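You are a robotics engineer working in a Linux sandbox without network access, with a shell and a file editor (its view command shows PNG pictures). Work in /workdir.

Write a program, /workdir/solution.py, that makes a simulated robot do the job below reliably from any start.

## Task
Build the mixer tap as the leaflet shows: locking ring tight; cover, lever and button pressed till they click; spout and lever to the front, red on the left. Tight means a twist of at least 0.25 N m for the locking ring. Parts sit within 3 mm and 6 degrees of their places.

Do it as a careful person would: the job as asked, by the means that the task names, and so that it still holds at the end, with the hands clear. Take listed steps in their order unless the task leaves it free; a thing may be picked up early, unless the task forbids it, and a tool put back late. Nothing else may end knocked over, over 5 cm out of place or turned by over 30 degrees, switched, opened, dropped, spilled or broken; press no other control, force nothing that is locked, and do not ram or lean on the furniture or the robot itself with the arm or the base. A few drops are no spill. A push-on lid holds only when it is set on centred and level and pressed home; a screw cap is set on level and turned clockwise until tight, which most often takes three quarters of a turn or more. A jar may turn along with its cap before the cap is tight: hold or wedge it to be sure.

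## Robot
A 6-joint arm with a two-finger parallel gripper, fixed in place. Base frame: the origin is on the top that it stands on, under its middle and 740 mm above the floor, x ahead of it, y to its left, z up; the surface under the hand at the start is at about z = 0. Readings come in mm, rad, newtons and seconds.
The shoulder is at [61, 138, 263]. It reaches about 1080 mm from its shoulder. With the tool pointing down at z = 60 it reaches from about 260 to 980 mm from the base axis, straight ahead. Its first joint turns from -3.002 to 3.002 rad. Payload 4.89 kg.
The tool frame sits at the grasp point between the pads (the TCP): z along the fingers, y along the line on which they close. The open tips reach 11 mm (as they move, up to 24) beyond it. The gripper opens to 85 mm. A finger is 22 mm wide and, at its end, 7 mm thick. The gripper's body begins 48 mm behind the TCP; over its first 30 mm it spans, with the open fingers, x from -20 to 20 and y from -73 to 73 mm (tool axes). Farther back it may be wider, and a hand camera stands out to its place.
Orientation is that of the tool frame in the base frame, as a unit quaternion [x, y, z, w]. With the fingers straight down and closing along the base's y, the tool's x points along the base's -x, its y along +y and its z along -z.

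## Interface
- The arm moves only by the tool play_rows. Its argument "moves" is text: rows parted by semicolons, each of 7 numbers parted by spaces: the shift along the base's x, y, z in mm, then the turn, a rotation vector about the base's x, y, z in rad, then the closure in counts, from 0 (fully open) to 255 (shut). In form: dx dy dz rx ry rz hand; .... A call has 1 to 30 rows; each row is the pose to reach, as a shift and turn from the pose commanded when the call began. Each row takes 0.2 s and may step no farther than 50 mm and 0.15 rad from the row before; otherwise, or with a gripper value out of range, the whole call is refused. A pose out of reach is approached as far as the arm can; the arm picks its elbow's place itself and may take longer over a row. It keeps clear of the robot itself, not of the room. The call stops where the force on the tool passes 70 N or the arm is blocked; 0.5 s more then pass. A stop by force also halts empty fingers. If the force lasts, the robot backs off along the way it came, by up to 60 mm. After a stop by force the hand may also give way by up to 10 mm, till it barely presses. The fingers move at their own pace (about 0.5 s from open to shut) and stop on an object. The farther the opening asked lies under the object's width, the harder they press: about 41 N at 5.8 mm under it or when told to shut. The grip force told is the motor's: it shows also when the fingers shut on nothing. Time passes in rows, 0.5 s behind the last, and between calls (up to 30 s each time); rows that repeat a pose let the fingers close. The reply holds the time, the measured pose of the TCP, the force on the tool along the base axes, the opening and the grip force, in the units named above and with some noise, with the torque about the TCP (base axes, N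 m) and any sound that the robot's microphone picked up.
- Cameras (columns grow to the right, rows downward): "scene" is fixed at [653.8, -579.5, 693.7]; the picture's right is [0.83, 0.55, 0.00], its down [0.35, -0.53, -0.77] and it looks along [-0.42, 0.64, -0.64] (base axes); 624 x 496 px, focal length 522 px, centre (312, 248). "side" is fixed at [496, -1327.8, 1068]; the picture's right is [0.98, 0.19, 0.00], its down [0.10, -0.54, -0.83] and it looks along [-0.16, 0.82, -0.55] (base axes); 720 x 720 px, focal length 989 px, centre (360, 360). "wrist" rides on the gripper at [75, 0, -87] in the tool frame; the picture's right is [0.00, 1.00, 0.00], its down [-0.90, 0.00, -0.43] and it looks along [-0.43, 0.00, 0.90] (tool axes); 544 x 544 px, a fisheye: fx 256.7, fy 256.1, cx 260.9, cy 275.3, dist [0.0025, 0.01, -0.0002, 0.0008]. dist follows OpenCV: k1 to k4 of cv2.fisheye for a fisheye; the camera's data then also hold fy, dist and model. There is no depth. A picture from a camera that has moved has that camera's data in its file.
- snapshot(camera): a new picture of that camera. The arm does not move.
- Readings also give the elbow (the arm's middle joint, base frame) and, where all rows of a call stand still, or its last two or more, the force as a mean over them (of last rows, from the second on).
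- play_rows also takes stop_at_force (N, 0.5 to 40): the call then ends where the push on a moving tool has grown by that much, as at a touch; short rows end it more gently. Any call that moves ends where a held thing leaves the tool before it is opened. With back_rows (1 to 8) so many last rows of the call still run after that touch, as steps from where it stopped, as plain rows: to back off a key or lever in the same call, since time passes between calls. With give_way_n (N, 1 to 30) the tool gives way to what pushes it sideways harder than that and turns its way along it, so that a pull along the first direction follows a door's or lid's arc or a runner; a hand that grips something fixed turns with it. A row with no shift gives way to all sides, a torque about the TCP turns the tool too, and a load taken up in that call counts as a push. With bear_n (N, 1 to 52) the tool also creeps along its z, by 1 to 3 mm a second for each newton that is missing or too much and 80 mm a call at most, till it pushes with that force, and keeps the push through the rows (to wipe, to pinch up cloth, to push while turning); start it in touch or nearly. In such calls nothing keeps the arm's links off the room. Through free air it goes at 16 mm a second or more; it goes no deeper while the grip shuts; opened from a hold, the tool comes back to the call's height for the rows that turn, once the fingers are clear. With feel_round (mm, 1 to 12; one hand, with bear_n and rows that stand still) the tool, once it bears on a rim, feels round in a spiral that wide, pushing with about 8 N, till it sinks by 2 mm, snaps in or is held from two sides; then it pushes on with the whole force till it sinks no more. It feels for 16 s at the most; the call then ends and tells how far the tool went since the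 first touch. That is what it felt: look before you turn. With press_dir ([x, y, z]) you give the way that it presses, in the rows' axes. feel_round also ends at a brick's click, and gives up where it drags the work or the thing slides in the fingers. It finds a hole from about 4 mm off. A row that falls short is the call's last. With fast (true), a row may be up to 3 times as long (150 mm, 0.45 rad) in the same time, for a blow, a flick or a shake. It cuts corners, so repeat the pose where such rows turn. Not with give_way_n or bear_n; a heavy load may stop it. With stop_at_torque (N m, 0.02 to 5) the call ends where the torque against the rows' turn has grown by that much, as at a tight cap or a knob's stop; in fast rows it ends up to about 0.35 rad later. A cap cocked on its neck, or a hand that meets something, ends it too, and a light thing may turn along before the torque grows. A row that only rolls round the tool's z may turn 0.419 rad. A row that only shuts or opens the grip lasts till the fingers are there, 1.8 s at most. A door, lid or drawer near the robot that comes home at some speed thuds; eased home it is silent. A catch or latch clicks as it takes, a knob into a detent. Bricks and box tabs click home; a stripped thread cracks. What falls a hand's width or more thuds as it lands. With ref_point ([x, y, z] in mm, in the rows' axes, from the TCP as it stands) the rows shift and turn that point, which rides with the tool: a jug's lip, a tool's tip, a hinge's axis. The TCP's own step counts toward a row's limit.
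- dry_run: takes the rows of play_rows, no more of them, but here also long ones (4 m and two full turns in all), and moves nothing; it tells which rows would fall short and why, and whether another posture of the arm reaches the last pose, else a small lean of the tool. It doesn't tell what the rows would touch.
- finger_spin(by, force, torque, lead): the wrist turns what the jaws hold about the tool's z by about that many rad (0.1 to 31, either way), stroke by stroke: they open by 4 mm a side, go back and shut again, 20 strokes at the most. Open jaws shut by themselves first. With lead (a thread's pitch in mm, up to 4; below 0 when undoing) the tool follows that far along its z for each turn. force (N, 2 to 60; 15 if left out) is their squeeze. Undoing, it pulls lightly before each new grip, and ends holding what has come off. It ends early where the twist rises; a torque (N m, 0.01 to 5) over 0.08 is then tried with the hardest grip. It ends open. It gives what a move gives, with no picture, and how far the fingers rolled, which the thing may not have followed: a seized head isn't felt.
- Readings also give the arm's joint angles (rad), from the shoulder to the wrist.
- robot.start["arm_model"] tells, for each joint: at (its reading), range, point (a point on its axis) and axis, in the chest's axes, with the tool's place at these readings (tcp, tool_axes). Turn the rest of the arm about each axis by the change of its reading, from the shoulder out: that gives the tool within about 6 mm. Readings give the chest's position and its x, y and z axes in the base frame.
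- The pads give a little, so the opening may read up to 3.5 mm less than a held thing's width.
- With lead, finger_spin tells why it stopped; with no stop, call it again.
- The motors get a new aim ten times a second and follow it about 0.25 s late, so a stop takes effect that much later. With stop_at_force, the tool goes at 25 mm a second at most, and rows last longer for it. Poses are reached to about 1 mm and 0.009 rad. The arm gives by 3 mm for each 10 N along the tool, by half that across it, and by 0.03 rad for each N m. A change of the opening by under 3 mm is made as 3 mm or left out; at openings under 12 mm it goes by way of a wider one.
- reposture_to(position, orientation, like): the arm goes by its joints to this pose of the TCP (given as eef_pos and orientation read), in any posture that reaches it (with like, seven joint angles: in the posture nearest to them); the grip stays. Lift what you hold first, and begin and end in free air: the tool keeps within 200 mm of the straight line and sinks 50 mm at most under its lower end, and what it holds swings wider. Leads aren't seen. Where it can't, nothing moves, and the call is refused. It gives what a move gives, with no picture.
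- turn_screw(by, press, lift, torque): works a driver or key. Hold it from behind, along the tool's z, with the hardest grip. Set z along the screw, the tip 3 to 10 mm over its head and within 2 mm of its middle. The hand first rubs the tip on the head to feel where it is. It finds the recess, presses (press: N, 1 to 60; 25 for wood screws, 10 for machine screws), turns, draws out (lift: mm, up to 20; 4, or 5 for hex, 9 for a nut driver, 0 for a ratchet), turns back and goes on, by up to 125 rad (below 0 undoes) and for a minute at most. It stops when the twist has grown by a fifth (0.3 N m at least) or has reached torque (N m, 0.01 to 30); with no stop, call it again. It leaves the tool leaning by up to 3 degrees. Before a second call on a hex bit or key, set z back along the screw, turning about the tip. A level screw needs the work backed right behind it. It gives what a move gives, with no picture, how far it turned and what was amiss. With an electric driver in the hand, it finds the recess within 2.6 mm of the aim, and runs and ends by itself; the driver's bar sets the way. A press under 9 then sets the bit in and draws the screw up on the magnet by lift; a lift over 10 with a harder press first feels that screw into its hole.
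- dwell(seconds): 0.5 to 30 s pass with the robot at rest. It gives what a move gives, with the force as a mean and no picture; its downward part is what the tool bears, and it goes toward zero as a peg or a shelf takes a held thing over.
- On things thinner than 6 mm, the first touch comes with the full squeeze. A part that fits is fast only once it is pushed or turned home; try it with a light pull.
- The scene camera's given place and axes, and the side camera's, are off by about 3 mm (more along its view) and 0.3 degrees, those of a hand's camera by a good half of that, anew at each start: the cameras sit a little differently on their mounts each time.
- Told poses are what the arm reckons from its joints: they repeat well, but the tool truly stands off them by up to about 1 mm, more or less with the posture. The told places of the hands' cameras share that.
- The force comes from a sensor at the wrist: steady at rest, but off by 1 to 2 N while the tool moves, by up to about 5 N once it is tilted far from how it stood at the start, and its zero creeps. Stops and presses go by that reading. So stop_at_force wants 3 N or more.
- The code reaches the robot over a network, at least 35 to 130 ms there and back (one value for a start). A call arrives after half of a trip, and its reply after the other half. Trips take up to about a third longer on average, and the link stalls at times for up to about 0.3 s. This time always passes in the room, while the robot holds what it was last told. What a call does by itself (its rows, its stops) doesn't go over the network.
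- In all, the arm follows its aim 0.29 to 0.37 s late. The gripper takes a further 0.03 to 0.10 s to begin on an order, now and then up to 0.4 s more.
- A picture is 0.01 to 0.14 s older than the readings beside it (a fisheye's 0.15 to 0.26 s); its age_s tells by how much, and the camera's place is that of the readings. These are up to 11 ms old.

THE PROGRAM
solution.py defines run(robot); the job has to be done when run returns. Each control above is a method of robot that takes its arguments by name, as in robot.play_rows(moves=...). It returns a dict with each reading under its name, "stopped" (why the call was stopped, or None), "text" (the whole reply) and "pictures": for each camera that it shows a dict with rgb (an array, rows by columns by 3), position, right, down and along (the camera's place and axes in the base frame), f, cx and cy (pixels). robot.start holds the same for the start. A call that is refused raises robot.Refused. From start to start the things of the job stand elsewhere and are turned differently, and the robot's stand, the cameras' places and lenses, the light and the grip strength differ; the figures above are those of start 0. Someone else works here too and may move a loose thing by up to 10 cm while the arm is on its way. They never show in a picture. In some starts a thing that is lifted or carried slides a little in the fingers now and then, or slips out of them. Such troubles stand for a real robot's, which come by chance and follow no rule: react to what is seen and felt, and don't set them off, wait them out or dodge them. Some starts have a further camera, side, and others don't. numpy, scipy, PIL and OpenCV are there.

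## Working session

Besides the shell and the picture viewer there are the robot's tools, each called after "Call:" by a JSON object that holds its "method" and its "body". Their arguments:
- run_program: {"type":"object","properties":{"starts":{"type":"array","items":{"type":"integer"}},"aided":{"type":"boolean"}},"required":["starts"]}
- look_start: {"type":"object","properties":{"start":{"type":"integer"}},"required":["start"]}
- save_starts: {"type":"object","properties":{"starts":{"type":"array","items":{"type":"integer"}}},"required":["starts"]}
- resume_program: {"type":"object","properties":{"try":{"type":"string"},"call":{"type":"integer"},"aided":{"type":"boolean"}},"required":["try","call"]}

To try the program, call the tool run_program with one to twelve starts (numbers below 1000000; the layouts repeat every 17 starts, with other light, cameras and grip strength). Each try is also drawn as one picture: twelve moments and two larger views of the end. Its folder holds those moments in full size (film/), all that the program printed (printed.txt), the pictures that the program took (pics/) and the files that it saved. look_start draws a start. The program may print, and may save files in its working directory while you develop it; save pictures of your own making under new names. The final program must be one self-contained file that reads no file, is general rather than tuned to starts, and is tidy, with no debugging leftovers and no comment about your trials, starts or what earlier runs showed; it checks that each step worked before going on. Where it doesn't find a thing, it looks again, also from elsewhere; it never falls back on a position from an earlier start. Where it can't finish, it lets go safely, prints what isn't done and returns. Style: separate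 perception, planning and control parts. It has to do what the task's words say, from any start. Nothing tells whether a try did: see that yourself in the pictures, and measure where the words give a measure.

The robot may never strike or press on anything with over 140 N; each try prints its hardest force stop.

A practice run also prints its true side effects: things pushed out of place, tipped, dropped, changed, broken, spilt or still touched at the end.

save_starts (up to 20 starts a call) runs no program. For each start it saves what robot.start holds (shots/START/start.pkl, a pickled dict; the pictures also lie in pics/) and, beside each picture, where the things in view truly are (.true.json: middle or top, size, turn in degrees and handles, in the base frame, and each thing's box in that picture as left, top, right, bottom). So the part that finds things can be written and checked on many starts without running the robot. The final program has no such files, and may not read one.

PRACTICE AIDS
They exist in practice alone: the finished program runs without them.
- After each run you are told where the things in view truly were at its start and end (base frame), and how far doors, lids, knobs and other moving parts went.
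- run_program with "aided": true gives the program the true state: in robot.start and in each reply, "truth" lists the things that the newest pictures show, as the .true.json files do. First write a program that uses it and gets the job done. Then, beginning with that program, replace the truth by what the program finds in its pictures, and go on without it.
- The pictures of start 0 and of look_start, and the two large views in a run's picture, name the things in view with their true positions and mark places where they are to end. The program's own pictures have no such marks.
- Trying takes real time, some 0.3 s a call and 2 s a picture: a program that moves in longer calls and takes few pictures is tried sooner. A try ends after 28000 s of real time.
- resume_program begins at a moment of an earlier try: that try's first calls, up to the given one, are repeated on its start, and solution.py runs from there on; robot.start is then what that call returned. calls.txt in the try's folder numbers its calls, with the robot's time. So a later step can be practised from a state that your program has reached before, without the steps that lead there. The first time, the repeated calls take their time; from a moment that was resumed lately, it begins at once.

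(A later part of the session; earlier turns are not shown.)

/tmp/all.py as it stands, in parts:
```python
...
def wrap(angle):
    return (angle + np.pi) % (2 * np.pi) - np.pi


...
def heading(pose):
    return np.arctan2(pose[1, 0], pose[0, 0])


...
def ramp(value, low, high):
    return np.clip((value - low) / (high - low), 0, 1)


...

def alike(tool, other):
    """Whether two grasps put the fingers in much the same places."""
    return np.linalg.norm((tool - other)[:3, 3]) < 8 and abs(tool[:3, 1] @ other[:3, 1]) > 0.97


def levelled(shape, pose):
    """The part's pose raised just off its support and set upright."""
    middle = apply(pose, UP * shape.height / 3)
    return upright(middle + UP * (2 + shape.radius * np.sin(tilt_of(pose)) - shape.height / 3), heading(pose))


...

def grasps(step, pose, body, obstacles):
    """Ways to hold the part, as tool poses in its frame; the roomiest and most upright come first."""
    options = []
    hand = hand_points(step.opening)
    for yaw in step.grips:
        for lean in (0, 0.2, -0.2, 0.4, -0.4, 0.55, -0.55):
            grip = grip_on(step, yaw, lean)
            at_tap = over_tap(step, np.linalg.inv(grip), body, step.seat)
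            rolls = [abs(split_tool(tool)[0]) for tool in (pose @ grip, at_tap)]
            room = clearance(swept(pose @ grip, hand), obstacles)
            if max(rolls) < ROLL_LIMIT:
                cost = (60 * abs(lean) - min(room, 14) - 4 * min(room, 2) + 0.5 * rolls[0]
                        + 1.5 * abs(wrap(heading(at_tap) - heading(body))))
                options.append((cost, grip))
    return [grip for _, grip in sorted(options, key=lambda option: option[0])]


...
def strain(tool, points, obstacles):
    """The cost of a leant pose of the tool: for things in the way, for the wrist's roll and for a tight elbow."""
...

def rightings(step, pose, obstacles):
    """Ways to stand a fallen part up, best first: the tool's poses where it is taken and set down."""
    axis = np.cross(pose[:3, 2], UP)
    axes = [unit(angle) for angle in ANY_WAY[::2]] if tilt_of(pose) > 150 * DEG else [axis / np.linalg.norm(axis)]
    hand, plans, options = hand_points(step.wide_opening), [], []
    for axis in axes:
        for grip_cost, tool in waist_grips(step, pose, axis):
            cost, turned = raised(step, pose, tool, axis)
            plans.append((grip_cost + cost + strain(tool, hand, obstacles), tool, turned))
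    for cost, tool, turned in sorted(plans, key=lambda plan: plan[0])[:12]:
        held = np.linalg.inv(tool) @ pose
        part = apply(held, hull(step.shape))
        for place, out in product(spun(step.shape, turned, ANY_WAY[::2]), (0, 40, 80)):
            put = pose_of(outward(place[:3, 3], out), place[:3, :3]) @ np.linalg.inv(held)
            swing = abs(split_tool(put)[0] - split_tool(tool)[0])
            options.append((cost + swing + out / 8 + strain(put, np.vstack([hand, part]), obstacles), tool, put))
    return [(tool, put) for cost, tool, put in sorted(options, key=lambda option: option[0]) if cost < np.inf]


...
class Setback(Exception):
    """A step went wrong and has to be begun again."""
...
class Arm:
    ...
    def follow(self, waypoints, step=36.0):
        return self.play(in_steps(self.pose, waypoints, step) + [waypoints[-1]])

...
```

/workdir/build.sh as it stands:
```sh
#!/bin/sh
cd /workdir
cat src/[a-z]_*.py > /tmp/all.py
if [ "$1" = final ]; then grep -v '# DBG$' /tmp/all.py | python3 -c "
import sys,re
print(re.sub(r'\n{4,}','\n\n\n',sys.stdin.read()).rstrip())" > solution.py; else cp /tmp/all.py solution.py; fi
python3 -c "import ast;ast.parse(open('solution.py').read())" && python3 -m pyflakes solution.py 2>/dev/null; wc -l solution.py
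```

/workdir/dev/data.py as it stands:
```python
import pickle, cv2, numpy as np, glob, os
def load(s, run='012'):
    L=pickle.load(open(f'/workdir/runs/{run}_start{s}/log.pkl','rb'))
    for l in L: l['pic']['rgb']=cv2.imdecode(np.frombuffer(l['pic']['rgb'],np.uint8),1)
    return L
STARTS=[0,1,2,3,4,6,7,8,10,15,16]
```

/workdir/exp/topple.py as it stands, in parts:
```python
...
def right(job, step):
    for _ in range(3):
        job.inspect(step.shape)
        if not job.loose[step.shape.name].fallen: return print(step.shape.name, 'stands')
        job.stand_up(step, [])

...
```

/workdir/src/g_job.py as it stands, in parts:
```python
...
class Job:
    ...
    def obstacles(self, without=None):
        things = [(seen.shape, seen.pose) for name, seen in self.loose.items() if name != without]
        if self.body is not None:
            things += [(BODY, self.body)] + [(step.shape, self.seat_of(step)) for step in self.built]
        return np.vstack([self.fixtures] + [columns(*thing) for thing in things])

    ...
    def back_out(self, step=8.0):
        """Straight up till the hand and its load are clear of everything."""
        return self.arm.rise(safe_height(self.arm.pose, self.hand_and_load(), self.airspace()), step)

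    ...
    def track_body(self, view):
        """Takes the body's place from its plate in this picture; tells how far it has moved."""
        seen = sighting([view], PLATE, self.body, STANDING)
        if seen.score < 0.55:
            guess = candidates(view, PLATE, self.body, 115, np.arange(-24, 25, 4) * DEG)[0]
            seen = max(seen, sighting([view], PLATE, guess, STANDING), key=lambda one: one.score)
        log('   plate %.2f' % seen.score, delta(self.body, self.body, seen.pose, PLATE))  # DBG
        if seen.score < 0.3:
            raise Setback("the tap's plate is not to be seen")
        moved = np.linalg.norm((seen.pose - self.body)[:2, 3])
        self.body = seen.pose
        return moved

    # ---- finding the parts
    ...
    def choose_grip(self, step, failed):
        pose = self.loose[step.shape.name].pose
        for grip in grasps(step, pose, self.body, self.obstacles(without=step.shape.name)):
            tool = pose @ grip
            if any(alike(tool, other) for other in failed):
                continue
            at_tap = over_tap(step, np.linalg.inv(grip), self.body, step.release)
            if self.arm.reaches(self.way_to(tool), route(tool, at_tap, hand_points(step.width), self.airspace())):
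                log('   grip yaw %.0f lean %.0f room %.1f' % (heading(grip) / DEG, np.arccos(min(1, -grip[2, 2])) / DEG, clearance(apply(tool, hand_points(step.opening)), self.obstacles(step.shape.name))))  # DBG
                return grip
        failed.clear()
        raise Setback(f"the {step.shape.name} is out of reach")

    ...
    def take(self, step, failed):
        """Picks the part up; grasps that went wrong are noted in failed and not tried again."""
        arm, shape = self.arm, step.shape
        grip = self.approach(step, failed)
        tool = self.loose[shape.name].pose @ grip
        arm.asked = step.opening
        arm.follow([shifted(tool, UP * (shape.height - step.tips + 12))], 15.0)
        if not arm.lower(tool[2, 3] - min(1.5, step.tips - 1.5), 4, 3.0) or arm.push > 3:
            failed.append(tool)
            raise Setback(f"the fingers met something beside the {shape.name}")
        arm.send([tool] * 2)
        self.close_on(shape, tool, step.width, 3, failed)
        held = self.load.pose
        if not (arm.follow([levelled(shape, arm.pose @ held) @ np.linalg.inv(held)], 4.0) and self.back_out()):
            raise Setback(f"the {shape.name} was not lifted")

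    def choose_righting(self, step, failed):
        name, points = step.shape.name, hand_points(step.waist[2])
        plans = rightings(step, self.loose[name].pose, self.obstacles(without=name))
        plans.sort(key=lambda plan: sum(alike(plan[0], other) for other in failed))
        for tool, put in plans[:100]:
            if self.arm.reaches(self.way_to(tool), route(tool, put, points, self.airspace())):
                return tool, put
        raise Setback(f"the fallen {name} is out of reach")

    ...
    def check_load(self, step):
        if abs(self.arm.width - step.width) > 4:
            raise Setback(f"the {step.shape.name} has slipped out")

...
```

```bash
cd /workdir && sed -n '/STEP lever/,/STEP button/p' runs/023_start20/log.txt | grep -v "^      " | cut -c1-200 | head -50; grep -n plate runs/023_start20/log.txt | cut -c1-80; cat dev/v1.py | head -40; cat dev/lib.py
```

```text
STEP lever
   TRUTH dome cover [300.0, 200.0, 180.0] -> [299.0, 201.0, 111.0] yaw -92.0 -92.0 tilt 0
   spot lever 0.62 [536.4 -15.3  37.2] tilt 1.3 [0.62, 0.74] [1.1 -0.2 -0.8 | 0.2 -0.4 0.3]
   grip yaw -30 lean 0 room 28.4
   above 0.59 last 0.58 [536.2 -15.1  36.7] tilt 2.6 [-0.2 0.2 -0.4 | 1.0 -1.0 0.1]
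   settled 0.61 [0.1 0.2 -0.7 | -1.4 2.2 0.5]
   TRUTH tap lever [575.0, -20.0, 30.0] -> [273.0, 173.0, 188.0] yaw 82.0 -45.0 tilt 0
   plate 0.28 [0.3 0.0 0.0 | -0.0 0.0 0.1]
Trying again: the tap's plate is not to be seen.
STEP lever
   TRUTH tap lever [273.0, 173.0, 188.0] -> [576.0, -20.0, 30.0] yaw -45.0 82.0 tilt 0
   spot lever 0.62 [537.  -14.6  36.2] tilt 0.3 [0.62, 0.73] [0.7 0.4 0.2 | 0.2 0.3 -0.7]
   grip yaw -30 lean 0 room 26.7
   above 0.60 last 0.58 [536.8 -14.5  36.3] tilt 2.0 [-0.3 0.1 0.1 | 0.7 -2.1 0.1]
   settled 0.60 [0.1 0.1 -0.3 | -0.9 1.8 -0.1]
   TRUTH tap lever [576.0, -20.0, 30.0] -> [273.0, 173.0, 187.0] yaw 82.0 -45.0 tilt 0
   plate 0.27 [0.3 -0.3 0.0 | -0.0 0.0 0.1]
Trying again: the tap's plate is not to be seen.
STEP lever
   TRUTH tap lever [273.0, 173.0, 187.0] -> [576.0, -20.0, 30.0] yaw -45.0 82.0 tilt 0
   spot lever 0.63 [537.8 -14.4  36.5] tilt 0.8 [0.63, 0.74] [0.9 0.0 0.5 | 0.5 0.7 -0.3]
   grip yaw -30 lean 0 room 25.9
   above 0.60 last 0.57 [537.6 -14.2  36.7] tilt 1.5 [-0.2 0.2 0.1 | -0.1 -2.1 -0.1]
   settled 0.60 [0.1 0.2 -0.7 | -0.3 1.5 -0.1]
Trying again: the arm was stopped on its way.
STEP lever
   TRUTH tap lever [576.0, -20.0, 30.0] -> [539.0, 4.0, 19.0] yaw 82.0 73.0 tilt 24
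   search lever [511.  10.  59.] [([508, 14, 40], 23, 0.84), ([507, 14, 34], 1, 0.73), ([388, 159, 41], 25, 0.44)]
   spot lever 0.70 [508.7  13.2  42.6] tilt 24.8 [0.7, 0.75] [1.0 -0.8 2.4 | -1.7 2.2 0.9]
   grip yaw -150 lean 0 room 27.9
   above 0.71 last 0.64 [508.9  13.2  43.2] tilt 25.5 [0.2 -0.0 0.6 | -1.3 0.8 0.5]
   settled 0.71 [0.0 0.0 0.0 | -0.0 -0.0 -0.0]
   TRUTH tap lever [539.0, 4.0, 19.0] -> [272.0, 173.0, 185.0] yaw 73.0 -44.0 tilt 5
   plate 0.60 [-0.3 -0.1 0.0 | -0.0 -0.0 0.1]
   hand lever kept 0.43 [1.7 -0.2 1.3 | 0.0 -0.2 -0.3] slid 0.45 [0.5 0.6 3.4 | -0.0 1.5 -0.3]
   aim off [-0.08  0.26] goal z 164.3
   lowered gap 16.1
   felt gap 1.6
   top gap 1.2
   pressed, clicks 1
STEP button
43:   plate 0.55 [0.2 0.1 -0.0 | -0.0 0.0 0.0]
73:   plate 0.50 [-0.7 0.3 0.0 | -0.0 -0.0 -0.0]
116:   plate 0.59 [0.2 -0.6 -0.0 | 0.0 0.0 0.1]
151:   plate 0.57 [0.3 0.4 0.0 | -0.0 0.0 -0.1]
197:   plate 0.62 [-0.7 -0.6 0.0 | -0.0 0.0 -0.2]
237:   plate 0.28 [0.3 0.0 0.0 | -0.0 0.0 0.1]
238:Trying again: the tap's plate is not to be seen.
268:   plate 0.27 [0.3 -0.3 0.0 | -0.0 0.0 0.1]
269:Trying again: the tap's plate is not to be seen.
324:   plate 0.60 [-0.3 -0.1 0.0 | -0.0 -0.0 0.1]
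376:   plate 0.59 [0.5 0.1 0.0 | -0.0 0.0 -0.1]
397:   plate 0.48 [0.2 1.1 0.0 | 0.0 -0.0 0.3]
401:   plate 0.51 [-0.4 -1.1 -0.0 | 0.0 -0.0 -0.2]
from lib import *
run,s=sys.argv[1],int(sys.argv[2]); name=sys.argv[3]; idx=[int(a) for a in sys.argv[4:]]
L=load(s,run)
SH={sh.name:(n,sh) for n,(sh,_) in TN.items()}
R=[l for l in L if l['shape']==name and l['tag'] in('spot','above')]
print(len(R))
ims=[]
for i in idx:
    l=R[i]; v=View(l['pic'],l['mount']); n,sh=SH[name]
    tp=true_pose(l['truth'],n)
    f=sighting([v],sh,tp)
    print(i,l['tag'],l['truth'][n]['centre'],l['truth'][n]['tilt'],'found %.2f'%match(v,sh,l['pose'][None])[0],'true-fit %.2f'%f.score,'rim %.2f'%edge_match(v,f.pose[None],sh.rims)[0], 'marks %.2f'%(edge_match(v,f.pose[None],sh.marks)[0] if sh.keyed else 0), 'col %.2f'%colour_match(v,f.pose[None],sh.colours)[0],'mcol %.2f'%colour_match(v,f.pose[None],sh.mark_colours)[0],delta(np.eye(4),tp,f.pose,sh))
    ims+=[overlay(v,sh,l['pose']),overlay(v,sh,f.pose),overlay(v,sh,f.pose,feat=sh.edges[[0,10,20,len(sh.edges)-1]],half=None if sh.bar_tip else 40)]
tile(ims,3,'/workdir/pics/v1.png')
import sys,glob
exec(''.join(open(f).read() for f in sorted(glob.glob('/workdir/src/[abc]_*.py'))))
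from data import *
from cam import tile
TN={'tap body':(BODY,22.5),'slip ring':(SLIP_RING,0),'swivel spout':(SPOUT,51),'ceramic cartridge':(CARTRIDGE,1.5),'locking ring':(LOCKING_RING,0),'dome cover':(COVER,0),'tap lever':(LEVER,40),'index button':(BUTTON,0)}
def true_pose(T,n):
    t=T[n];sh,off=TN[n];f=np.radians(t['yaw']-90)
    return upright(np.array(t['centre'])*[1,1,0]-unit(f)*off,f)@(shifted(sh.rests[0],UP*8) if sh is not BODY else np.eye(4))
def overlay(view,shape,pose,half=None,k=4,feat=None):
    P,_,sh=view.facing(pose[None],shape.edges if feat is None else feat);u=view.project(P)[sh]
    c=(u.max(0)+u.min(0))/2; half=half or int(np.ptp(u,axis=0).max()/2+12); k=400/(2*half)
    u0=c-half
    M=np.array([[k,0,-k*u0[0]],[0,k,-k*u0[1]]],float)
    im=cv2.warpAffine(np.clip(view.image*165,0,255).astype(np.uint8),M,(400,400),flags=cv2.INTER_CUBIC)
    for q in (u-u0)*k:
        if np.all(np.abs(q)<5000): cv2.circle(im,(int(round(q[0]*8)),int(round(q[1]*8))),10,(255,0,255),-1,cv2.LINE_AA,3)
    return im
```

```bash
cd /workdir && sed -n '/STEP cover/,/STEP lever/p' runs/023_start34/log.txt | cut -c1-170 | grep -v picture | head -50; sed -n '/STEP spout/,/STEP cart/p' runs/023_start38/log.txt | cut -c1-170 | grep -v picture | head -16
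```

```text
STEP cover
      t307 [ 448.  -125.9  108.5] F[0.1 0.8 0.5] w85.2 
   TRUTH locking ring [334.0, 166.0, 178.0] -> [334.0, 166.0, 108.0] yaw -18.0 -37.0 tilt 0
      t310 [392.4 -79.5 108.4] F[0.7 0.  0.7] w85.2 
   spot cover 0.78 [386.8 -80.3  37.1] tilt 0.3 [0.78, 0.78] [-0.4 0.2 -1.1 | -0.7 -0.2 0.4]
   grip yaw 150 lean 0 room 95.4
      t313 [387.1 -80.4  98.5] F[0.6 0.4 0.6] w85.2 
   above 0.79 last 0.84 [386.7 -80.4  37.3] tilt 0.3 [-0.1 -0.1 0.2 | 0.1 -0.5 0.6]
   settled 0.79 [-0.2 0.1 0.7 | 0.2 0.3 -0.0]
      t314 [386.9 -80.2  69.1] F[0.5 0.6 1. ] w71.2 
      t318 [387.  -80.3  35.8] F[ 0.2 -0.2  1.6] w71.2 stopped in row 12: FORCE; 's line, as far along as the tool got
Trying again: the fingers met something beside the cover.
      t319 [387.  -80.3  35.8] F[0.5 0.1 0.8] w83.1 
      t321 [387.  -80.1  65.4] F[ 0.5  0.3 -0.2] w83.1 
STEP cover
      t322 [ 446.5 -125.6  108. ] F[0.1 0.4 0.3] w83.1 
      t325 [391.2 -79.9 107.9] F[ 1.  -0.2  0.5] w83.1 
   spot cover 0.76 [386.5 -80.6  38.1] tilt 0.1 [0.8, 0.76] [-0.0 -0.3 0.1 | 0.1 0.1 1.3]
   grip yaw 120 lean 0 room 85.9
      t328 [386.6 -80.8  99.7] F[0.7 0.  0.5] w83.1 
   above 0.76 last 0.76 [386.6 -80.5  37.5] tilt 0.5 [0.1 0.1 -0.5 | -0.5 -0.1 0.5]
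   settled 0.76 [-0.1 0.0 0.5 | 0.5 0.1 -0.0]
      t330 [386.4 -80.2  68.9] F[0.6 0.2 0.9] w71.2 
      t334 [386.8 -80.5  35.8] F[-0.3 -0.4  1.6] w71.2 stopped in row 12: FORCE; 's line, as far along as the tool got
Trying again: the fingers met something beside the cover.
      t335 [386.8 -80.4  35.8] F[0.7 0.2 0.5] w83.1 
      t336 [386.9 -80.6  65.7] F[ 0.6  0.  -0.1] w83.1 
STEP cover
      t338 [ 446.5 -125.4  108.2] F[0.5 0.5 0.3] w83.1 
      t341 [391.6 -79.9 107.8] F[0.9 0.  0.1] w83.1 
   spot cover 0.76 [386.8 -80.5  37.3] tilt 0.8 [0.76, 0.76] [0.3 -0.0 -0.7 | 0.7 -0.3 4.2]
   grip yaw 165 lean 0 room 114.8
      t343 [386.7 -80.4  98.1] F[0.9 0.2 0.8] w83.1 
   above 0.79 last 0.86 [386.8 -80.5  37.2] tilt 0.6 [0.0 -0.0 -0.1 | -0.2 0.1 5.8]
   settled 0.78 [-0.3 0.1 0.8 | -0.6 0.1 -0.0]
      t345 [386.4 -80.8  69.1] F[0.4 0.1 0.6] w71.2 
      t348 [386.4 -80.5  33.9] F[0.9 0.1 0.9] w71.2 
      t349 [386.3 -80.5  35.6] F[ 0.6 -0.2  0.8] w71.2 
      t350 [386.3 -80.4  35.8] F[0.5 0.1 0.6] w58.0 
      t352 [386.3 -80.5  37.9] F[0.3 0.1 0. ] w58.0 
      t354 [386.4 -80.4  82.1] F[ 0.7  0.1 -0.4] w58.0 
      t357 [333.  164.8 192.8] F[ 0.9 -0.2  0.1] w57.6 
   TRUTH dome cover [388.0, -81.0, 23.0] -> [334.0, 166.0, 180.0] yaw -77.0 -26.0 tilt 0
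   plate 0.65 [-0.4 -0.8 -0.0 | -0.0 0.0 0.3]
   hand cover kept 0.68 [0.1 0.7 0.2 | -0.0 0.1 -0.0] slid 0.69 [0.2 0.7 0.4 | -0.0 0.7 0.0]
      t359 [333.3 164.8 170.7] F[0.5 0.6 0.5] w57.6 
      t360 [332.8 164.7 155. ] F[0.4 0.2 0. ] w57.6 
   aim off [-0.5  -0.28] goal z 124.8
      t364 [333.7 164.9 125. ] F[ 0.  -0.4  1.3] w57.6 stopped in row 15: FORCE; 's line, as far along as the tool got
   lowered gap 0.2
STEP spout
      t72 [211.9 312.8 149. ] F[ 0.  -0.5  0. ] w85.3 
   TRUTH slip ring [335.0, 165.0, 127.0] -> [335.0, 165.0, 39.0] yaw -92.0 -90.0 tilt 0
      t75 [160.2 277.5 128.5] F[-0.2 -0.1 -0.3] w85.3 
   spot spout 0.74 [181.2 278.9  60.6] tilt 3.7 [0.78, 0.74] [-0.6 0.1 0.2 | -0.8 -1.2 0.0]
   grip yaw 80 lean 0 room 61.7
      t77 [180.4 279.  123.4] F[-0.8 -0.3 -0.1] w85.3 
   above 0.75 last 0.75 [181.1 278.8  61. ] tilt 3.6 [-0.1 -0.1 0.4 | 0.4 0.1 0.0]
   settled 0.76 [0.1 -0.1 0.3 | 1.2 1.0 0.1]
      t79 [180.5 278.6  93.8] F[-0.1 -0.2  0.2] w65.3 
      t82 [181.3 279.   69.1] F[-0.2 -0.2  0.6] w65.3 
      t83 [181.1 278.8  70.3] F[-0.2 -0.2  0.2] w65.3 
      t84 [180.8 278.4  71.2] F[-0.6 -0.5  3.6] w52.8 
      t85 [182.8 279.9  73.5] F[-0.4  0.  -3. ] w52.8 
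      t88 [182.6 279.6 155. ] F[ 0.   0.  -3.1] w52.8 
      t91 [334.  163.9 184.1] F[-0.3  0.2 -2.8] w52.8 
```

```bash
cd /workdir && awk '$2>78 && $2<92' runs/023_start21/calls.txt; grep -h -A1 "w5[23]\.[0-9] $" runs/0{17,23}_start*/log.txt | head -0; for d in runs/017_start* runs/023_start*; do sed -n '/STEP spout/,/STEP cart/p' $d/log.txt | grep -m1 -B1 -A1 " w5[0-4]\." | awk -v d=$d '{printf "%s | ", substr($0,7,60)} END{print substr(d,6)}' | sed 's/  */ /g'; done
python3 - <<'EOF'
import sys; sys.path.insert(0,'/workdir/dev')
from lib import *
L=load(20,'023')
print([(i,l['tag'],l['shape']) for i,l in enumerate(L) if l['tag'] in('hand','seated')])
EOF
ls runs/023_start20/pics | wc -l
```

```text
57 78.8 s play_rows
58 79.1 s snapshot
59 80.5 s play_rows
60 83.0 s play_rows
61 84.2 s play_rows
62 85.5 s play_rows
63 86.3 s play_rows
64 89.4 s play_rows
65 90.8 s play_rows
017_start21
t103 [318.1 179. 70.4] F[0.6 0. 0.6] w64.8 | t105 [318.8 179.3 71. ] F[-2.3 0.8 22.5] w52.8 | t106 [319.7 178.8 73.4] F[ 0.4 -0.2 -2.9] w52.8 | 017_start22
t81 [296.8 295.1 70.3] F[0.4 0.1 0.2] w64.9 | t82 [296.7 294.7 71. ] F[ 0.5 -0.3 3. ] w52.7 | t83 [298.4 294.3 73.5] F[ 0. -0.3 -2.3] w52.7 | 017_start24
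t80 [338.2 265.9 71. ] F[ 0.1 0. -0.4] w64.8 | t81 [338.6 266. 71.4] F[ 2.1 -1.2 3.1] w52.8 | t83 [340.5 265.3 73.7] F[ 0.2 -0.1 -2.3] w52.8 | 017_start27
017_start28
t82 [365.9 126.9 70.4] F[0.5 0.1 0.1] w65.3 | t84 [366.5 126.9 71.3] F[3.5 0.7 6. ] w52.8 | t85 [368.4 127.3 73.5] F[ 0. 0.4 -2.7] w52.8 | 017_start29
t98 [175.5 310.2 70.6] F[ 0.4 -0.5 -0.3] w65.3 | t100 [175.3 310.2 71.2] F[-0.5 -0.8 2.6] w52.8 | t101 [177.2 312.9 73.3] F[-0.5 -0.4 -3.4] w52.8 | 017_start30
t84 [ 658.3 -380.1 71.1] F[-0.4 -0.1 -0.3] w65.2 | t86 [ 658.3 -380.3 71.3] F[-0.6 -0.8 -0.2] w52.8 | t87 [ 658.3 -382.2 72.9] F[-0.4 0.1 -3.3] w52.8 | 017_start31
t81 [372.6 288.4 70.4] F[0.1 0.4 0. ] w65.2 | t82 [372.4 288.5 71. ] F[-0.4 0.2 3.3] w52.8 | t83 [375.3 288.8 73.8] F[ 0.1 0.1 -2.6] w52.8 | 017_start33
t82 [168. 310.5 70.8] F[-0.2 0.1 0.3] w65.3 | t84 [167.9 310.5 71. ] F[-0.6 -0.5 1.3] w52.9 | t85 [170.6 311.6 74.3] F[-0.5 -0.1 -2.8] w52.9 | 017_start34
t86 [366.2 136.6 70.4] F[ 0.2 -0.1 -0.1] w64.7 | t88 [366.4 136.8 71. ] F[0.1 0. 3. ] w52.8 | t89 [368.4 137.2 73.5] F[ 0.3 0.7 -2.6] w52.8 | 017_start35
t84 [170.3 339.8 70.8] F[-0.2 0.1 0.1] w65.4 | t86 [170.2 339.8 71.3] F[-0.6 -0.1 1.4] w52.8 | t87 [172.4 341.1 73.6] F[ 0.1 0.1 -2.6] w52.8 | 017_start37
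t83 [170.6 339. 70.3] F[-0.7 0.4 0. ] w65.1 | t84 [170.8 338.8 71.3] F[-0.6 -0.5 -0.1] w52.9 | t85 [172.5 340.1 73.7] F[-0.2 0.5 -2.4] w52.9 | 023_start20
t84 [180.5 278. 70.2] F[-0.8 -0.5 0.8] w65.1 | t86 [181.2 278.2 71.1] F[4.6 5.1 8.8] w52.7 | t86 [180.8 277.9 71.3] F[-1.1 -0.6 -0.2] w52.7 stops so far | 023_start21
t82 [318.2 178.7 71. ] F[ 0.4 0.1 -0.2] w64.8 | t84 [318.4 179.4 71.3] F[5.7 0.8 1.5] w52.8 | t85 [320.4 178.3 73.5] F[ 0.4 -0.4 -2.4] w52.8 | 023_start22
t92 [379.6 204. 70.5] F[ 0.2 -0.4 0.8] w64.6 | t93 [379.5 204. 71. ] F[-0.9 -0.6 3.6] w52.8 | t94 [381.8 204.5 73.5] F[-0.5 0.4 -2.7] w52.8 | 023_start28
t85 [366. 127.2 70.5] F[0.2 0. 0.1] w65.3 | t86 [366.4 127.1 71.2] F[ 6.5 -0.4 -0.1] w52.8 | t88 [367.4 126.9 73.9] F[ 0.3 -0.3 -2.8] w52.8 | 023_start29
t82 [372.9 288. 70.7] F[-0.2 0. -0.2] w65.2 | t84 [372.6 288.3 71.2] F[-0.4 0. 3. ] w52.8 | t85 [375.2 287.9 73.5] F[-0.4 0. -2.6] w52.8 | 023_start33
t85 [168. 310.4 70.4] F[-0.1 -0.2 0.1] w65.3 | t86 [167.9 310.2 71. ] F[-0.5 0. 3.2] w52.9 | t88 [169.7 311.6 73.9] F[-0.2 -0.1 -3. ] w52.9 | 023_start34
t103 [366.5 137.5 70.6] F[-0.3 -0.3 -0.1] w65.3 | t104 [366.3 137.5 71.1] F[-0.6 -0.2 2.7] w52.8 | t106 [368.4 137.7 73.6] F[-0.3 0.1 -2.6] w52.8 | 023_start35
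t86 [170.4 339.7 70.3] F[0. 0. 0.3] w65.4 | t88 [170.4 339.8 71.3] F[-0.3 -0.7 3.5] w52.8 | t89 [172.3 340.8 74.1] F[ 0.3 0. -2.6] w52.8 | 023_start37
t83 [181.1 278.8 70.3] F[-0.2 -0.2 0.2] w65.3 | t84 [180.8 278.4 71.2] F[-0.6 -0.5 3.6] w52.8 | t85 [182.8 279.9 73.5] F[-0.4 0. -3. ] w52.8 | 023_start38
[(5, 'hand', 'slip ring'), (9, 'hand', 'spout'), (14, 'hand', 'cartridge'), (18, 'hand', 'locking ring'), (22, 'hand', 'cover'), (36, 'hand', 'lever'), (43, 'hand', 'button'), (44, 'seated', 'button'), (45, 'seated', 'button')]
116
```

```bash
cd /workdir && cat > solution.py <<'EOF'
import numpy as np
def run(robot):
    def show(r): print(r['time_s'], np.round(r['eef_pos'],1), r['wrist_force'], r['moment'], r['grip_width'], r['stopped'])
    show(robot.start)
    show(robot.dwell(seconds=0.5))
    for k in range(4):
        show(robot.play_rows(moves="0 0 1 0 0 0 130; 0 0 1 0 0 0 130"))
    robot.snapshot(camera='scene')
EOF
python3 - <<'EOF'
import glob
from PIL import Image
f=sorted(glob.glob('/workdir/runs/023_start20/pics/*.png'))
print([x.split('/')[-1] for x in f][28:45])
EOF
```

```text
['153_wrist.png', '177_wrist.png', '180_wrist.png', '184_wrist.png', '193_wrist.png', '208_wrist.png', '211_wrist.png', '218_wrist.png', '228_wrist.png', '238_wrist.png', '241_wrist.png', '247_wrist.png', '257_wrist.png', '267_wrist.png', '270_wrist.png', '277_wrist.png', '289_wrist.png']
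```

Call:
{"method": "resume_program", "body": {"try": "023_start21", "call": 62, "aided": true}}

```text
start 21: the program ran to its end; ended at 91 s after 6 calls; force stops 1, the hardest at 70 N; side effects: mx spout is still touched; picture: runs/024_start21/film.png
truly, at the start (base frame, mm): slip ring middle [3.0, 315.0, 19.0], turned -58.0 degrees; swivel spout middle [139.0, 252.0, 35.0], turned -58.0 degrees; ceramic cartridge middle [86.0, 418.0, 44.0], turned 39.0 degrees; locking ring middle [468.0, -17.0, 21.0], turned -162.0 degrees; dome cover middle [520.0, -137.0, 23.0], turned 43.0 degrees; tap lever middle [637.0, -101.0, 30.0], turned 100.0 degrees; index button middle [385.0, -54.0, 16.0], turned -103.0 degrees; leaflet middle [468.0, 313.0, 133.0], turned -44.0 degrees; tap body middle [319.0, 149.0, 53.0], turned -45.0 degrees; lever board middle [501.0, -69.0, 11.0], turned -50.0 degrees
truly, at the end (base frame, mm): slip ring middle [335.0, 165.0, 39.0], turned -90.0 degrees; swivel spout middle [139.0, 254.0, 38.0], turned -58.0 degrees; ceramic cartridge middle [85.0, 418.0, 44.0], turned 39.0 degrees; locking ring middle [468.0, -17.0, 21.0], turned -162.0 degrees; dome cover middle [520.0, -137.0, 23.0], turned 43.0 degrees; tap lever middle [637.0, -101.0, 30.0], turned 100.0 degrees; index button middle [385.0, -54.0, 16.0], turned -103.0 degrees; spout board middle [88.0, 292.0, 19.0], turned -58.0 degrees; tap body middle [319.0, 149.0, 53.0], turned -45.0 degrees; leaflet middle [468.0, 313.0, 133.0], turned -44.0 degrees
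85.5 [181.1 278.2  71.1] [4.6, 5.1, 8.8] [0.02, -0.08, 0.01] 52.7 None
86.3 [180.6 277.7  71.1] [-0.1, -0.4, -2.0] [0.09, -0.12, 0.01] 52.7 the force on the tool passed its limit at 70 N (the readings are from after the stop); the commanded pose is now the measured one
87.4 [181.  278.2  71.2] [-0.5, -0.3, -2.4] [0.11, -0.17, 0.01] 52.7 None
88.5 [181.4 278.3  72.7] [0.0, -0.1, -2.2] [0.04, -0.06, 0.0] 52.7 None
89.7 [181.4 278.3  73.1] [-0.1, -0.2, -2.5] [0.05, -0.05, 0.0] 52.7 None
90.8 [181.4 278.2  74.5] [0.1, -0.7, -2.1] [0.14, -0.06, 0.0] 52.7 None
```

```bash
cd /workdir && cat > solution.py <<'EOF'
import numpy as np
def run(robot):
    def show(r): print(r['time_s'], np.round(r['eef_pos'],1), r['wrist_force'], r['moment'], r['grip_width'], r['gripper_force'], r['stopped'])
    show(robot.start)
    for c in (70, 80, 90, 100, 110, 130):
        show(robot.play_rows(moves=f"0 0 0 0 0 0 {c}; 0 0 0 0 0 0 {c}"))
    show(robot.dwell(seconds=1))
    robot.snapshot(camera='wrist')
    show(robot.play_rows(moves="0 0 3 0 0 0 130; 0 0 3 0 0 0 130"))
EOF
cp runs/023_start20/pics/218_wrist.png pics/plate20.png
```

```text
(no output)
```

Call:
{"method": "resume_program", "body": {"try": "023_start21", "call": 61, "aided": true}}

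```text
start 21: the program ran to its end; ended at 94 s after 9 calls; force stops 0; side effects: mx spout is still touched; picture: runs/025_start21/film.png
truly, at the start (base frame, mm): slip ring middle [3.0, 315.0, 19.0], turned -58.0 degrees; swivel spout middle [139.0, 252.0, 35.0], turned -58.0 degrees; ceramic cartridge middle [86.0, 418.0, 44.0], turned 39.0 degrees; locking ring middle [468.0, -17.0, 21.0], turned -162.0 degrees; dome cover middle [520.0, -137.0, 23.0], turned 43.0 degrees; tap lever middle [637.0, -101.0, 30.0], turned 100.0 degrees; index button middle [385.0, -54.0, 16.0], turned -103.0 degrees; leaflet middle [468.0, 313.0, 133.0], turned -44.0 degrees; tap body middle [319.0, 149.0, 53.0], turned -45.0 degrees; lever board middle [501.0, -69.0, 11.0], turned -50.0 degrees
truly, at the end (base frame, mm): slip ring middle [335.0, 165.0, 39.0], turned -90.0 degrees; swivel spout middle [139.0, 253.0, 36.0], turned -58.0 degrees; ceramic cartridge middle [85.0, 418.0, 44.0], turned 39.0 degrees; locking ring middle [468.0, -17.0, 21.0], turned -162.0 degrees; dome cover middle [520.0, -137.0, 23.0], turned 43.0 degrees; tap lever middle [637.0, -101.0, 30.0], turned 100.0 degrees; index button middle [385.0, -54.0, 16.0], turned -103.0 degrees; spout board middle [88.0, 291.0, 19.0], turned -58.0 degrees; tap body middle [319.0, 149.0, 53.0], turned -45.0 degrees; leaflet middle [468.0, 313.0, 133.0], turned -44.0 degrees
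84.2 [180.6 277.8  70.2] [-0.8, -0.5, 0.8] [0.08, -0.11, 0.01] 65.1 0.0 None
85.3 [180.7 277.8  70.2] [-0.7, -0.3, 1.1] [0.06, -0.09, 0.02] 62.3 0.1 None
86.4 [180.8 277.8  70.9] [0.0, -0.8, 1.3] [0.13, 0.0, 0.01] 58.3 0.1 None
87.5 [180.8 277.8  70.8] [-0.5, -0.8, 1.4] [0.11, -0.06, 0.01] 55.2 0.0 None
88.6 [180.3 277.8  71.4] [-0.5, -1.7, 5.6] [0.1, 0.07, 0.0] 52.7 19.2 None
89.7 [180.3 277.9  71.3] [0.0, -0.9, 6.7] [0.1, 0.06, 0.02] 52.7 22.9 None
90.8 [180.3 277.9  71.3] [-1.1, -1.9, 9.3] [0.04, 0.12, 0.03] 52.7 38.5 None
92.4 [180.4 277.9  71.2] [0.1, -1.2, 4.8] [0.16, 0.04, 0.04] 52.7 37.7 None
93.7 [180.1 277.7  72.8] [-0.4, -0.6, -1.5] [0.16, -0.15, 0.02] 52.7 38.0 None
```

View /workdir/runs/023_start20/pics/228_wrist.png

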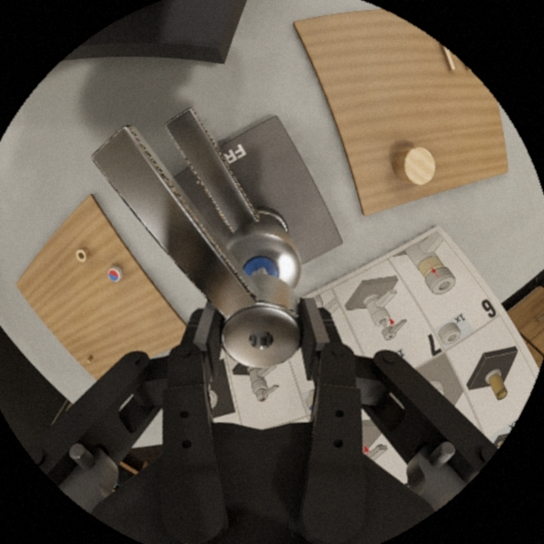

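```bash
cd /workdir && cat > dev/ed.py <<'EOF'
def sub(path, old, new):
    path='/workdir/src/'+{'a':'a_head','b':'b_shapes','c':'c_see','c2':'c_see2','d':'d_route','e':'e_plan','f':'f_arm','g':'g_job'}[path]+'.py'
    s=open(path).read(); assert s.count(old)==1,(path,old,s.count(old)); open(path,'w').write(s.replace(old,new))
EOF
python3 - <<'EOF'
import sys; sys.path.insert(0,'/workdir/dev')
from ed import sub
sub('g','''        if seen.score < 0.3:
            raise Setback("the tap's plate is not to be seen")
        moved = np.linalg.norm((seen.pose - self.body)[:2, 3])
''','''        moved = np.linalg.norm((seen.pose - self.body)[:2, 3])
        if seen.score < (0.15 if moved < 2.5 else 0.25):  # the hand's load may hide much of the plate
            raise Setback("the tap's plate is not to be seen")
''')
sub('g','''        for grip in grasps(step, pose, self.body, self.obstacles(without=step.shape.name)):
            tool = pose @ grip
            if any(alike(tool, other) for other in failed):
                continue
''','''        for grip in grasps(step, pose, self.body, self.obstacles(without=step.shape.name), failed):
            tool = pose @ grip
''')
sub('g','''        failed.clear()
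''','')
sub('g','''        plans.sort(key=lambda plan: sum(alike(plan[0], other) for other in failed))
''','')
sub('g','self.obstacles(without=name))\n','self.obstacles(without=name), failed)\n')
sub('g','''        if not (arm.follow([levelled(shape, arm.pose @ held) @ np.linalg.inv(held)], 4.0) and self.back_out()):
            raise Setback(f"the {shape.name} was not lifted")
''','''        arm.follow([levelled(shape, arm.pose @ held) @ np.linalg.inv(held)], 4.0)
        self.check_load(step)
        if not self.back_out():
            raise Setback(f"the {shape.name} was not lifted")
''')
sub('g','grasps that went wrong are noted in failed and not tried again.','grasps that go wrong are noted in failed, so that others are tried next.')
sub('e','''def alike(tool, other):
    """Whether two grasps put the fingers in much the same places."""
    return np.linalg.norm((tool - other)[:3, 3]) < 8 and abs(tool[:3, 1] @ other[:3, 1]) > 0.97
''','''def sameness(tool, failed):
    """The cost of a grasp for putting the fingers in much the same places as those that have failed."""
    return sum(25 * ramp(abs(tool[:3, 1] @ other[:3, 1]), 0.5, 1) * ramp(np.linalg.norm((tool - other)[:3, 3]), 14, 0)
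               for other in failed)
''')
sub('e','def grasps(step, pose, body, obstacles):','def grasps(step, pose, body, obstacles, failed):')
sub('e','''+ 1.5 * abs(wrap(heading(at_tap) - heading(body))))''','''+ 1.5 * abs(wrap(heading(at_tap) - heading(body))) + sameness(pose @ grip, failed))''')
sub('e','def rightings(step, pose, obstacles):','def rightings(step, pose, obstacles, failed):')
sub('e','grip_cost + cost + strain(tool, hand, obstacles), tool','grip_cost + cost + strain(tool, hand, obstacles) + sameness(tool, failed), tool')
EOF
./build.sh; sed -i 's/^PLAN = .*/PLAN = [(3, [90]), (4, [90]), (1, [90])]/' exp/topple.py; grep -n "STEP spout" -A0 runs/023_start33/log.txt; grep -B1 "STEP spout" runs/023_start33/log.txt | cut -c1-60; awk '$2>60 && $2<75' runs/023_start33/calls.txt
```

```text
1700 solution.py
51:STEP spout
      t70 [354.2  80.6 136.2] F[ 0.3  0.1 -0.4] w66.0 
STEP spout
45 61.0 s play_rows
46 66.7 s play_rows
47 68.0 s play_rows
48 69.9 s play_rows
49 70.0 s dry_run
50 72.3 s play_rows
51 72.4 s snapshot
52 72.6 s dry_run
53 74.9 s play_rows
```

```bash
cd /workdir && sed -i 's/^PLAN = .*/PLAN = [(1, [90]), (3, [90, 180]), (4, [90, 180]), (6, [90, 180])]/; s/job.stand_up(step, \[\])/job.stand_up(step, FAILED)/' exp/topple.py && echo 'FAILED=[]' >> exp/topple.py && python3 exp/res.py 023 33 1 exp/topple.py
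```

```text
(no output)
```

Call:
{"method": "resume_program", "body": {"try": "023_start33", "call": 48, "aided": true}}

```text
start 33: the program ran to its end; ended at 709 s after 289 calls; force stops 0; side effects: none; picture: runs/026_start33/film.png
truly, at the start (base frame, mm): slip ring middle [226.0, 396.0, 19.0], turned -83.0 degrees; swivel spout middle [323.0, 282.0, 35.0], turned -83.0 degrees; ceramic cartridge middle [372.0, 405.0, 44.0], turned 92.0 degrees; locking ring middle [234.0, -193.0, 21.0], turned 112.0 degrees; dome cover middle [234.0, -311.0, 23.0], turned 151.0 degrees; tap lever middle [372.0, -240.0, 30.0], turned 111.0 degrees; index button middle [319.0, -108.0, 16.0], turned -101.0 degrees; spout board middle [293.0, 339.0, 19.0], turned -83.0 degrees; tap body middle [331.0, 80.0, 53.0], turned -90.0 degrees; leaflet middle [551.0, 63.0, 133.0], turned -91.0 degrees
truly, at the end (base frame, mm): slip ring middle [353.0, 80.0, 39.0], turned -135.0 degrees; swivel spout middle [314.0, 216.0, 27.0], turned -104.0 degrees; ceramic cartridge middle [372.0, 406.0, 44.0], turned 92.0 degrees; locking ring middle [235.0, -195.0, 21.0], turned 115.0 degrees; dome cover middle [221.0, -315.0, 37.0], turned 90.0 degrees; tap lever middle [372.0, -240.0, 30.0], turned 111.0 degrees; index button middle [319.0, -108.0, 16.0], turned -101.0 degrees; lever board middle [313.0, -210.0, 11.0], turned -90.0 degrees; tap body middle [331.0, 80.0, 53.0], turned -90.0 degrees; leaflet middle [551.0, 63.0, 133.0], turned -91.0 degrees
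spout lost
locking ring stands
cover the fingers did not close on the cover
button no topple
```

```bash
cd /workdir; grep -v "^      " runs/026_start33/log.txt | cut -c1-210
```

```text
survey {'cover': ([235, -311, 39], 0.76), 'spout': ([373, 289, 61], 0.76), 'locking ring': ([235, -194, 32], 0.71), 'cartridge': ([372, 405, 80], 0.66), 'button': ([321, -109, 22], 0.66), 'lever': ([335, -255, 
   spot spout 0.68 [373.3 288.2  60.1] tilt 4.1 [0.7, 0.68] [0.8 -0.3 -0.6 | 2.7 -0.5 -0.1]
TOPPLE spout 90 cost 12
   TRUTH swivel spout [323.0, 282.0, 35.0] -> [314.0, 216.0, 27.0] yaw -83.0 -104.0 tilt 69
   search spout [373. 289.   8.] [([315, 216, 25], 89, 0.48)]
   spot spout 0.36 [318.9 215.   22.8] tilt 87.1 [0.41, 0.36] [3.6 -1.4 -5.4 | 1.2 5.1 -0.3]
   spot spout 0.38 [318.1 215.2  22.7] tilt 86.0 [0.43, 0.38, 0.24] [2.7 -1.2 -4.6 | 0.1 5.3 -0.5]
   search spout [306. 370.   0.] []
   search spout [ 303. -210.    0.] [([127, -193, 62], 2, 0.44), ([127, -90, 60], 4, 0.43)]
   spot spout 0.13 [ 131.2 -197.6   63.5] tilt 1.9 [0.13, 0.13] [4.7 -4.6 1.3 | 0.5 1.0 100.6]
   spot spout 0.13 [ 129.6 -198.1   64.6] tilt 3.0 [0.0, 0.13, 0.2] [3.1 -5.0 2.3 | -0.1 0.7 -0.9]
   spot spout 0.01 [133.3 -98.1  58.3] tilt 3.1 [0.11, 0.01] [6.5 -7.9 -1.6 | -0.4 0.4 -124.6]
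   spot spout 0.10 [134.5 -83.6  62.7] tilt 3.1 [0.0, 0.1, 0.21] [7.7 6.5 2.8 | -2.5 -3.1 -0.5]
   search spout [294.  80.   0.] [([105, -118, 61], 4, 0.41), ([105, -107, 61], 4, 0.4)]
   spot spout 0.05 [ 102.6 -117.7   62.3] tilt 2.4 [0.05, 0.05] [-2.2 0.5 1.1 | -1.4 0.9 -90.4]
   spot spout 0.06 [  98.7 -122.6   61. ] tilt 5.1 [0.06, 0.07, 0.0] [-6.1 -4.4 -0.2 | 0.6 -1.4 -93.1]
   search spout [185. 231.   0.] [([388, 47, 61], 4, 0.46), ([384, 46, 65], 23, 0.43)]
   spot spout 0.06 [384.3  39.2  59.8] tilt 3.4 [0.18, 0.06] [-3.4 -7.8 -1.7 | 0.8 0.3 -5.9]
   spot spout 0.07 [384.1  39.4  60.8] tilt 3.8 [0.18, 0.07, 0.03] [-3.7 -7.6 -0.7 | 0.6 -0.1 -6.3]
   search spout [184. -69.   0.] []
   search spout [317. 510.   0.] []
   search spout [ 312. -350.    0.] []
   search spout [373. 289.   8.] [([317, 216, 27], 90, 0.41)]
   spot locking ring 0.82 [ 234.9 -193.7   31.8] tilt 1.1 [0.88, 0.82] [-0.3 0.5 -0.6 | 1.1 -0.3 1.5]
TOPPLE locking ring 90 cost 8
   TRUTH locking ring [234.0, -193.0, 21.0] -> [224.0, -196.0, 33.0] yaw 112.0 91.0 tilt 90
   search locking ring [ 235. -194.    8.] [([225, -196, 30], 88, 0.58)]
   spot locking ring 0.55 [ 225.1 -196.2   32.5] tilt 89.2 [0.58, 0.55] [-25.9 -0.2 2.2 | 1.1 0.5 -180.0]
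TOPPLE locking ring 180 cost 16
   TRUTH locking ring [224.0, -196.0, 33.0] -> [235.0, -195.0, 21.0] yaw 91.0 115.0 tilt 0
   search locking ring [ 235. -194.    8.] [([236, -196, 33], 0, 0.89), ([236, -196, 32], 180, 0.64)]
   spot locking ring 0.82 [ 236.2 -195.7   31.1] tilt 0.8 [0.88, 0.82] [-0.2 -0.1 -1.6 | 0.6 -0.4 2.0]
   spot cover 0.73 [ 234.9 -313.7   36.6] tilt 0.7 [0.73, 0.82] [-0.2 -2.3 -2.0 | -0.1 1.1 -0.8]
TOPPLE cover 90 cost 8
   TRUTH dome cover [233.0, -313.0, 23.0] -> [221.0, -315.0, 37.0] yaw 152.0 90.0 tilt 90
   search cover [ 235. -311.    8.] [([204, -513, 35], 90, 0.64), ([395, -112, 36], 89, 0.54), ([428, -120, 37], 91, 0.49)]
   spot cover 0.20 [ 190.3 -529.8   47.9] tilt 88.6 [0.55, 0.2] [-28.3 1.1 13.2 | 4.4 1.4 103.2]
   spot cover 0.43 [ 179.4 -532.3   23.3] tilt 90.4 [0.43, 0.0, 0.66] [-39.2 -1.4 -11.8 | -2.8 -1.7 103.2]
TOPPLE cover 180 cost 8
   spot button 0.76 [ 320.5 -107.8   21.5] tilt 0.2 [0.91, 0.76] [-0.7 1.1 -0.7 | 0.6 0.1 -1.3]
```

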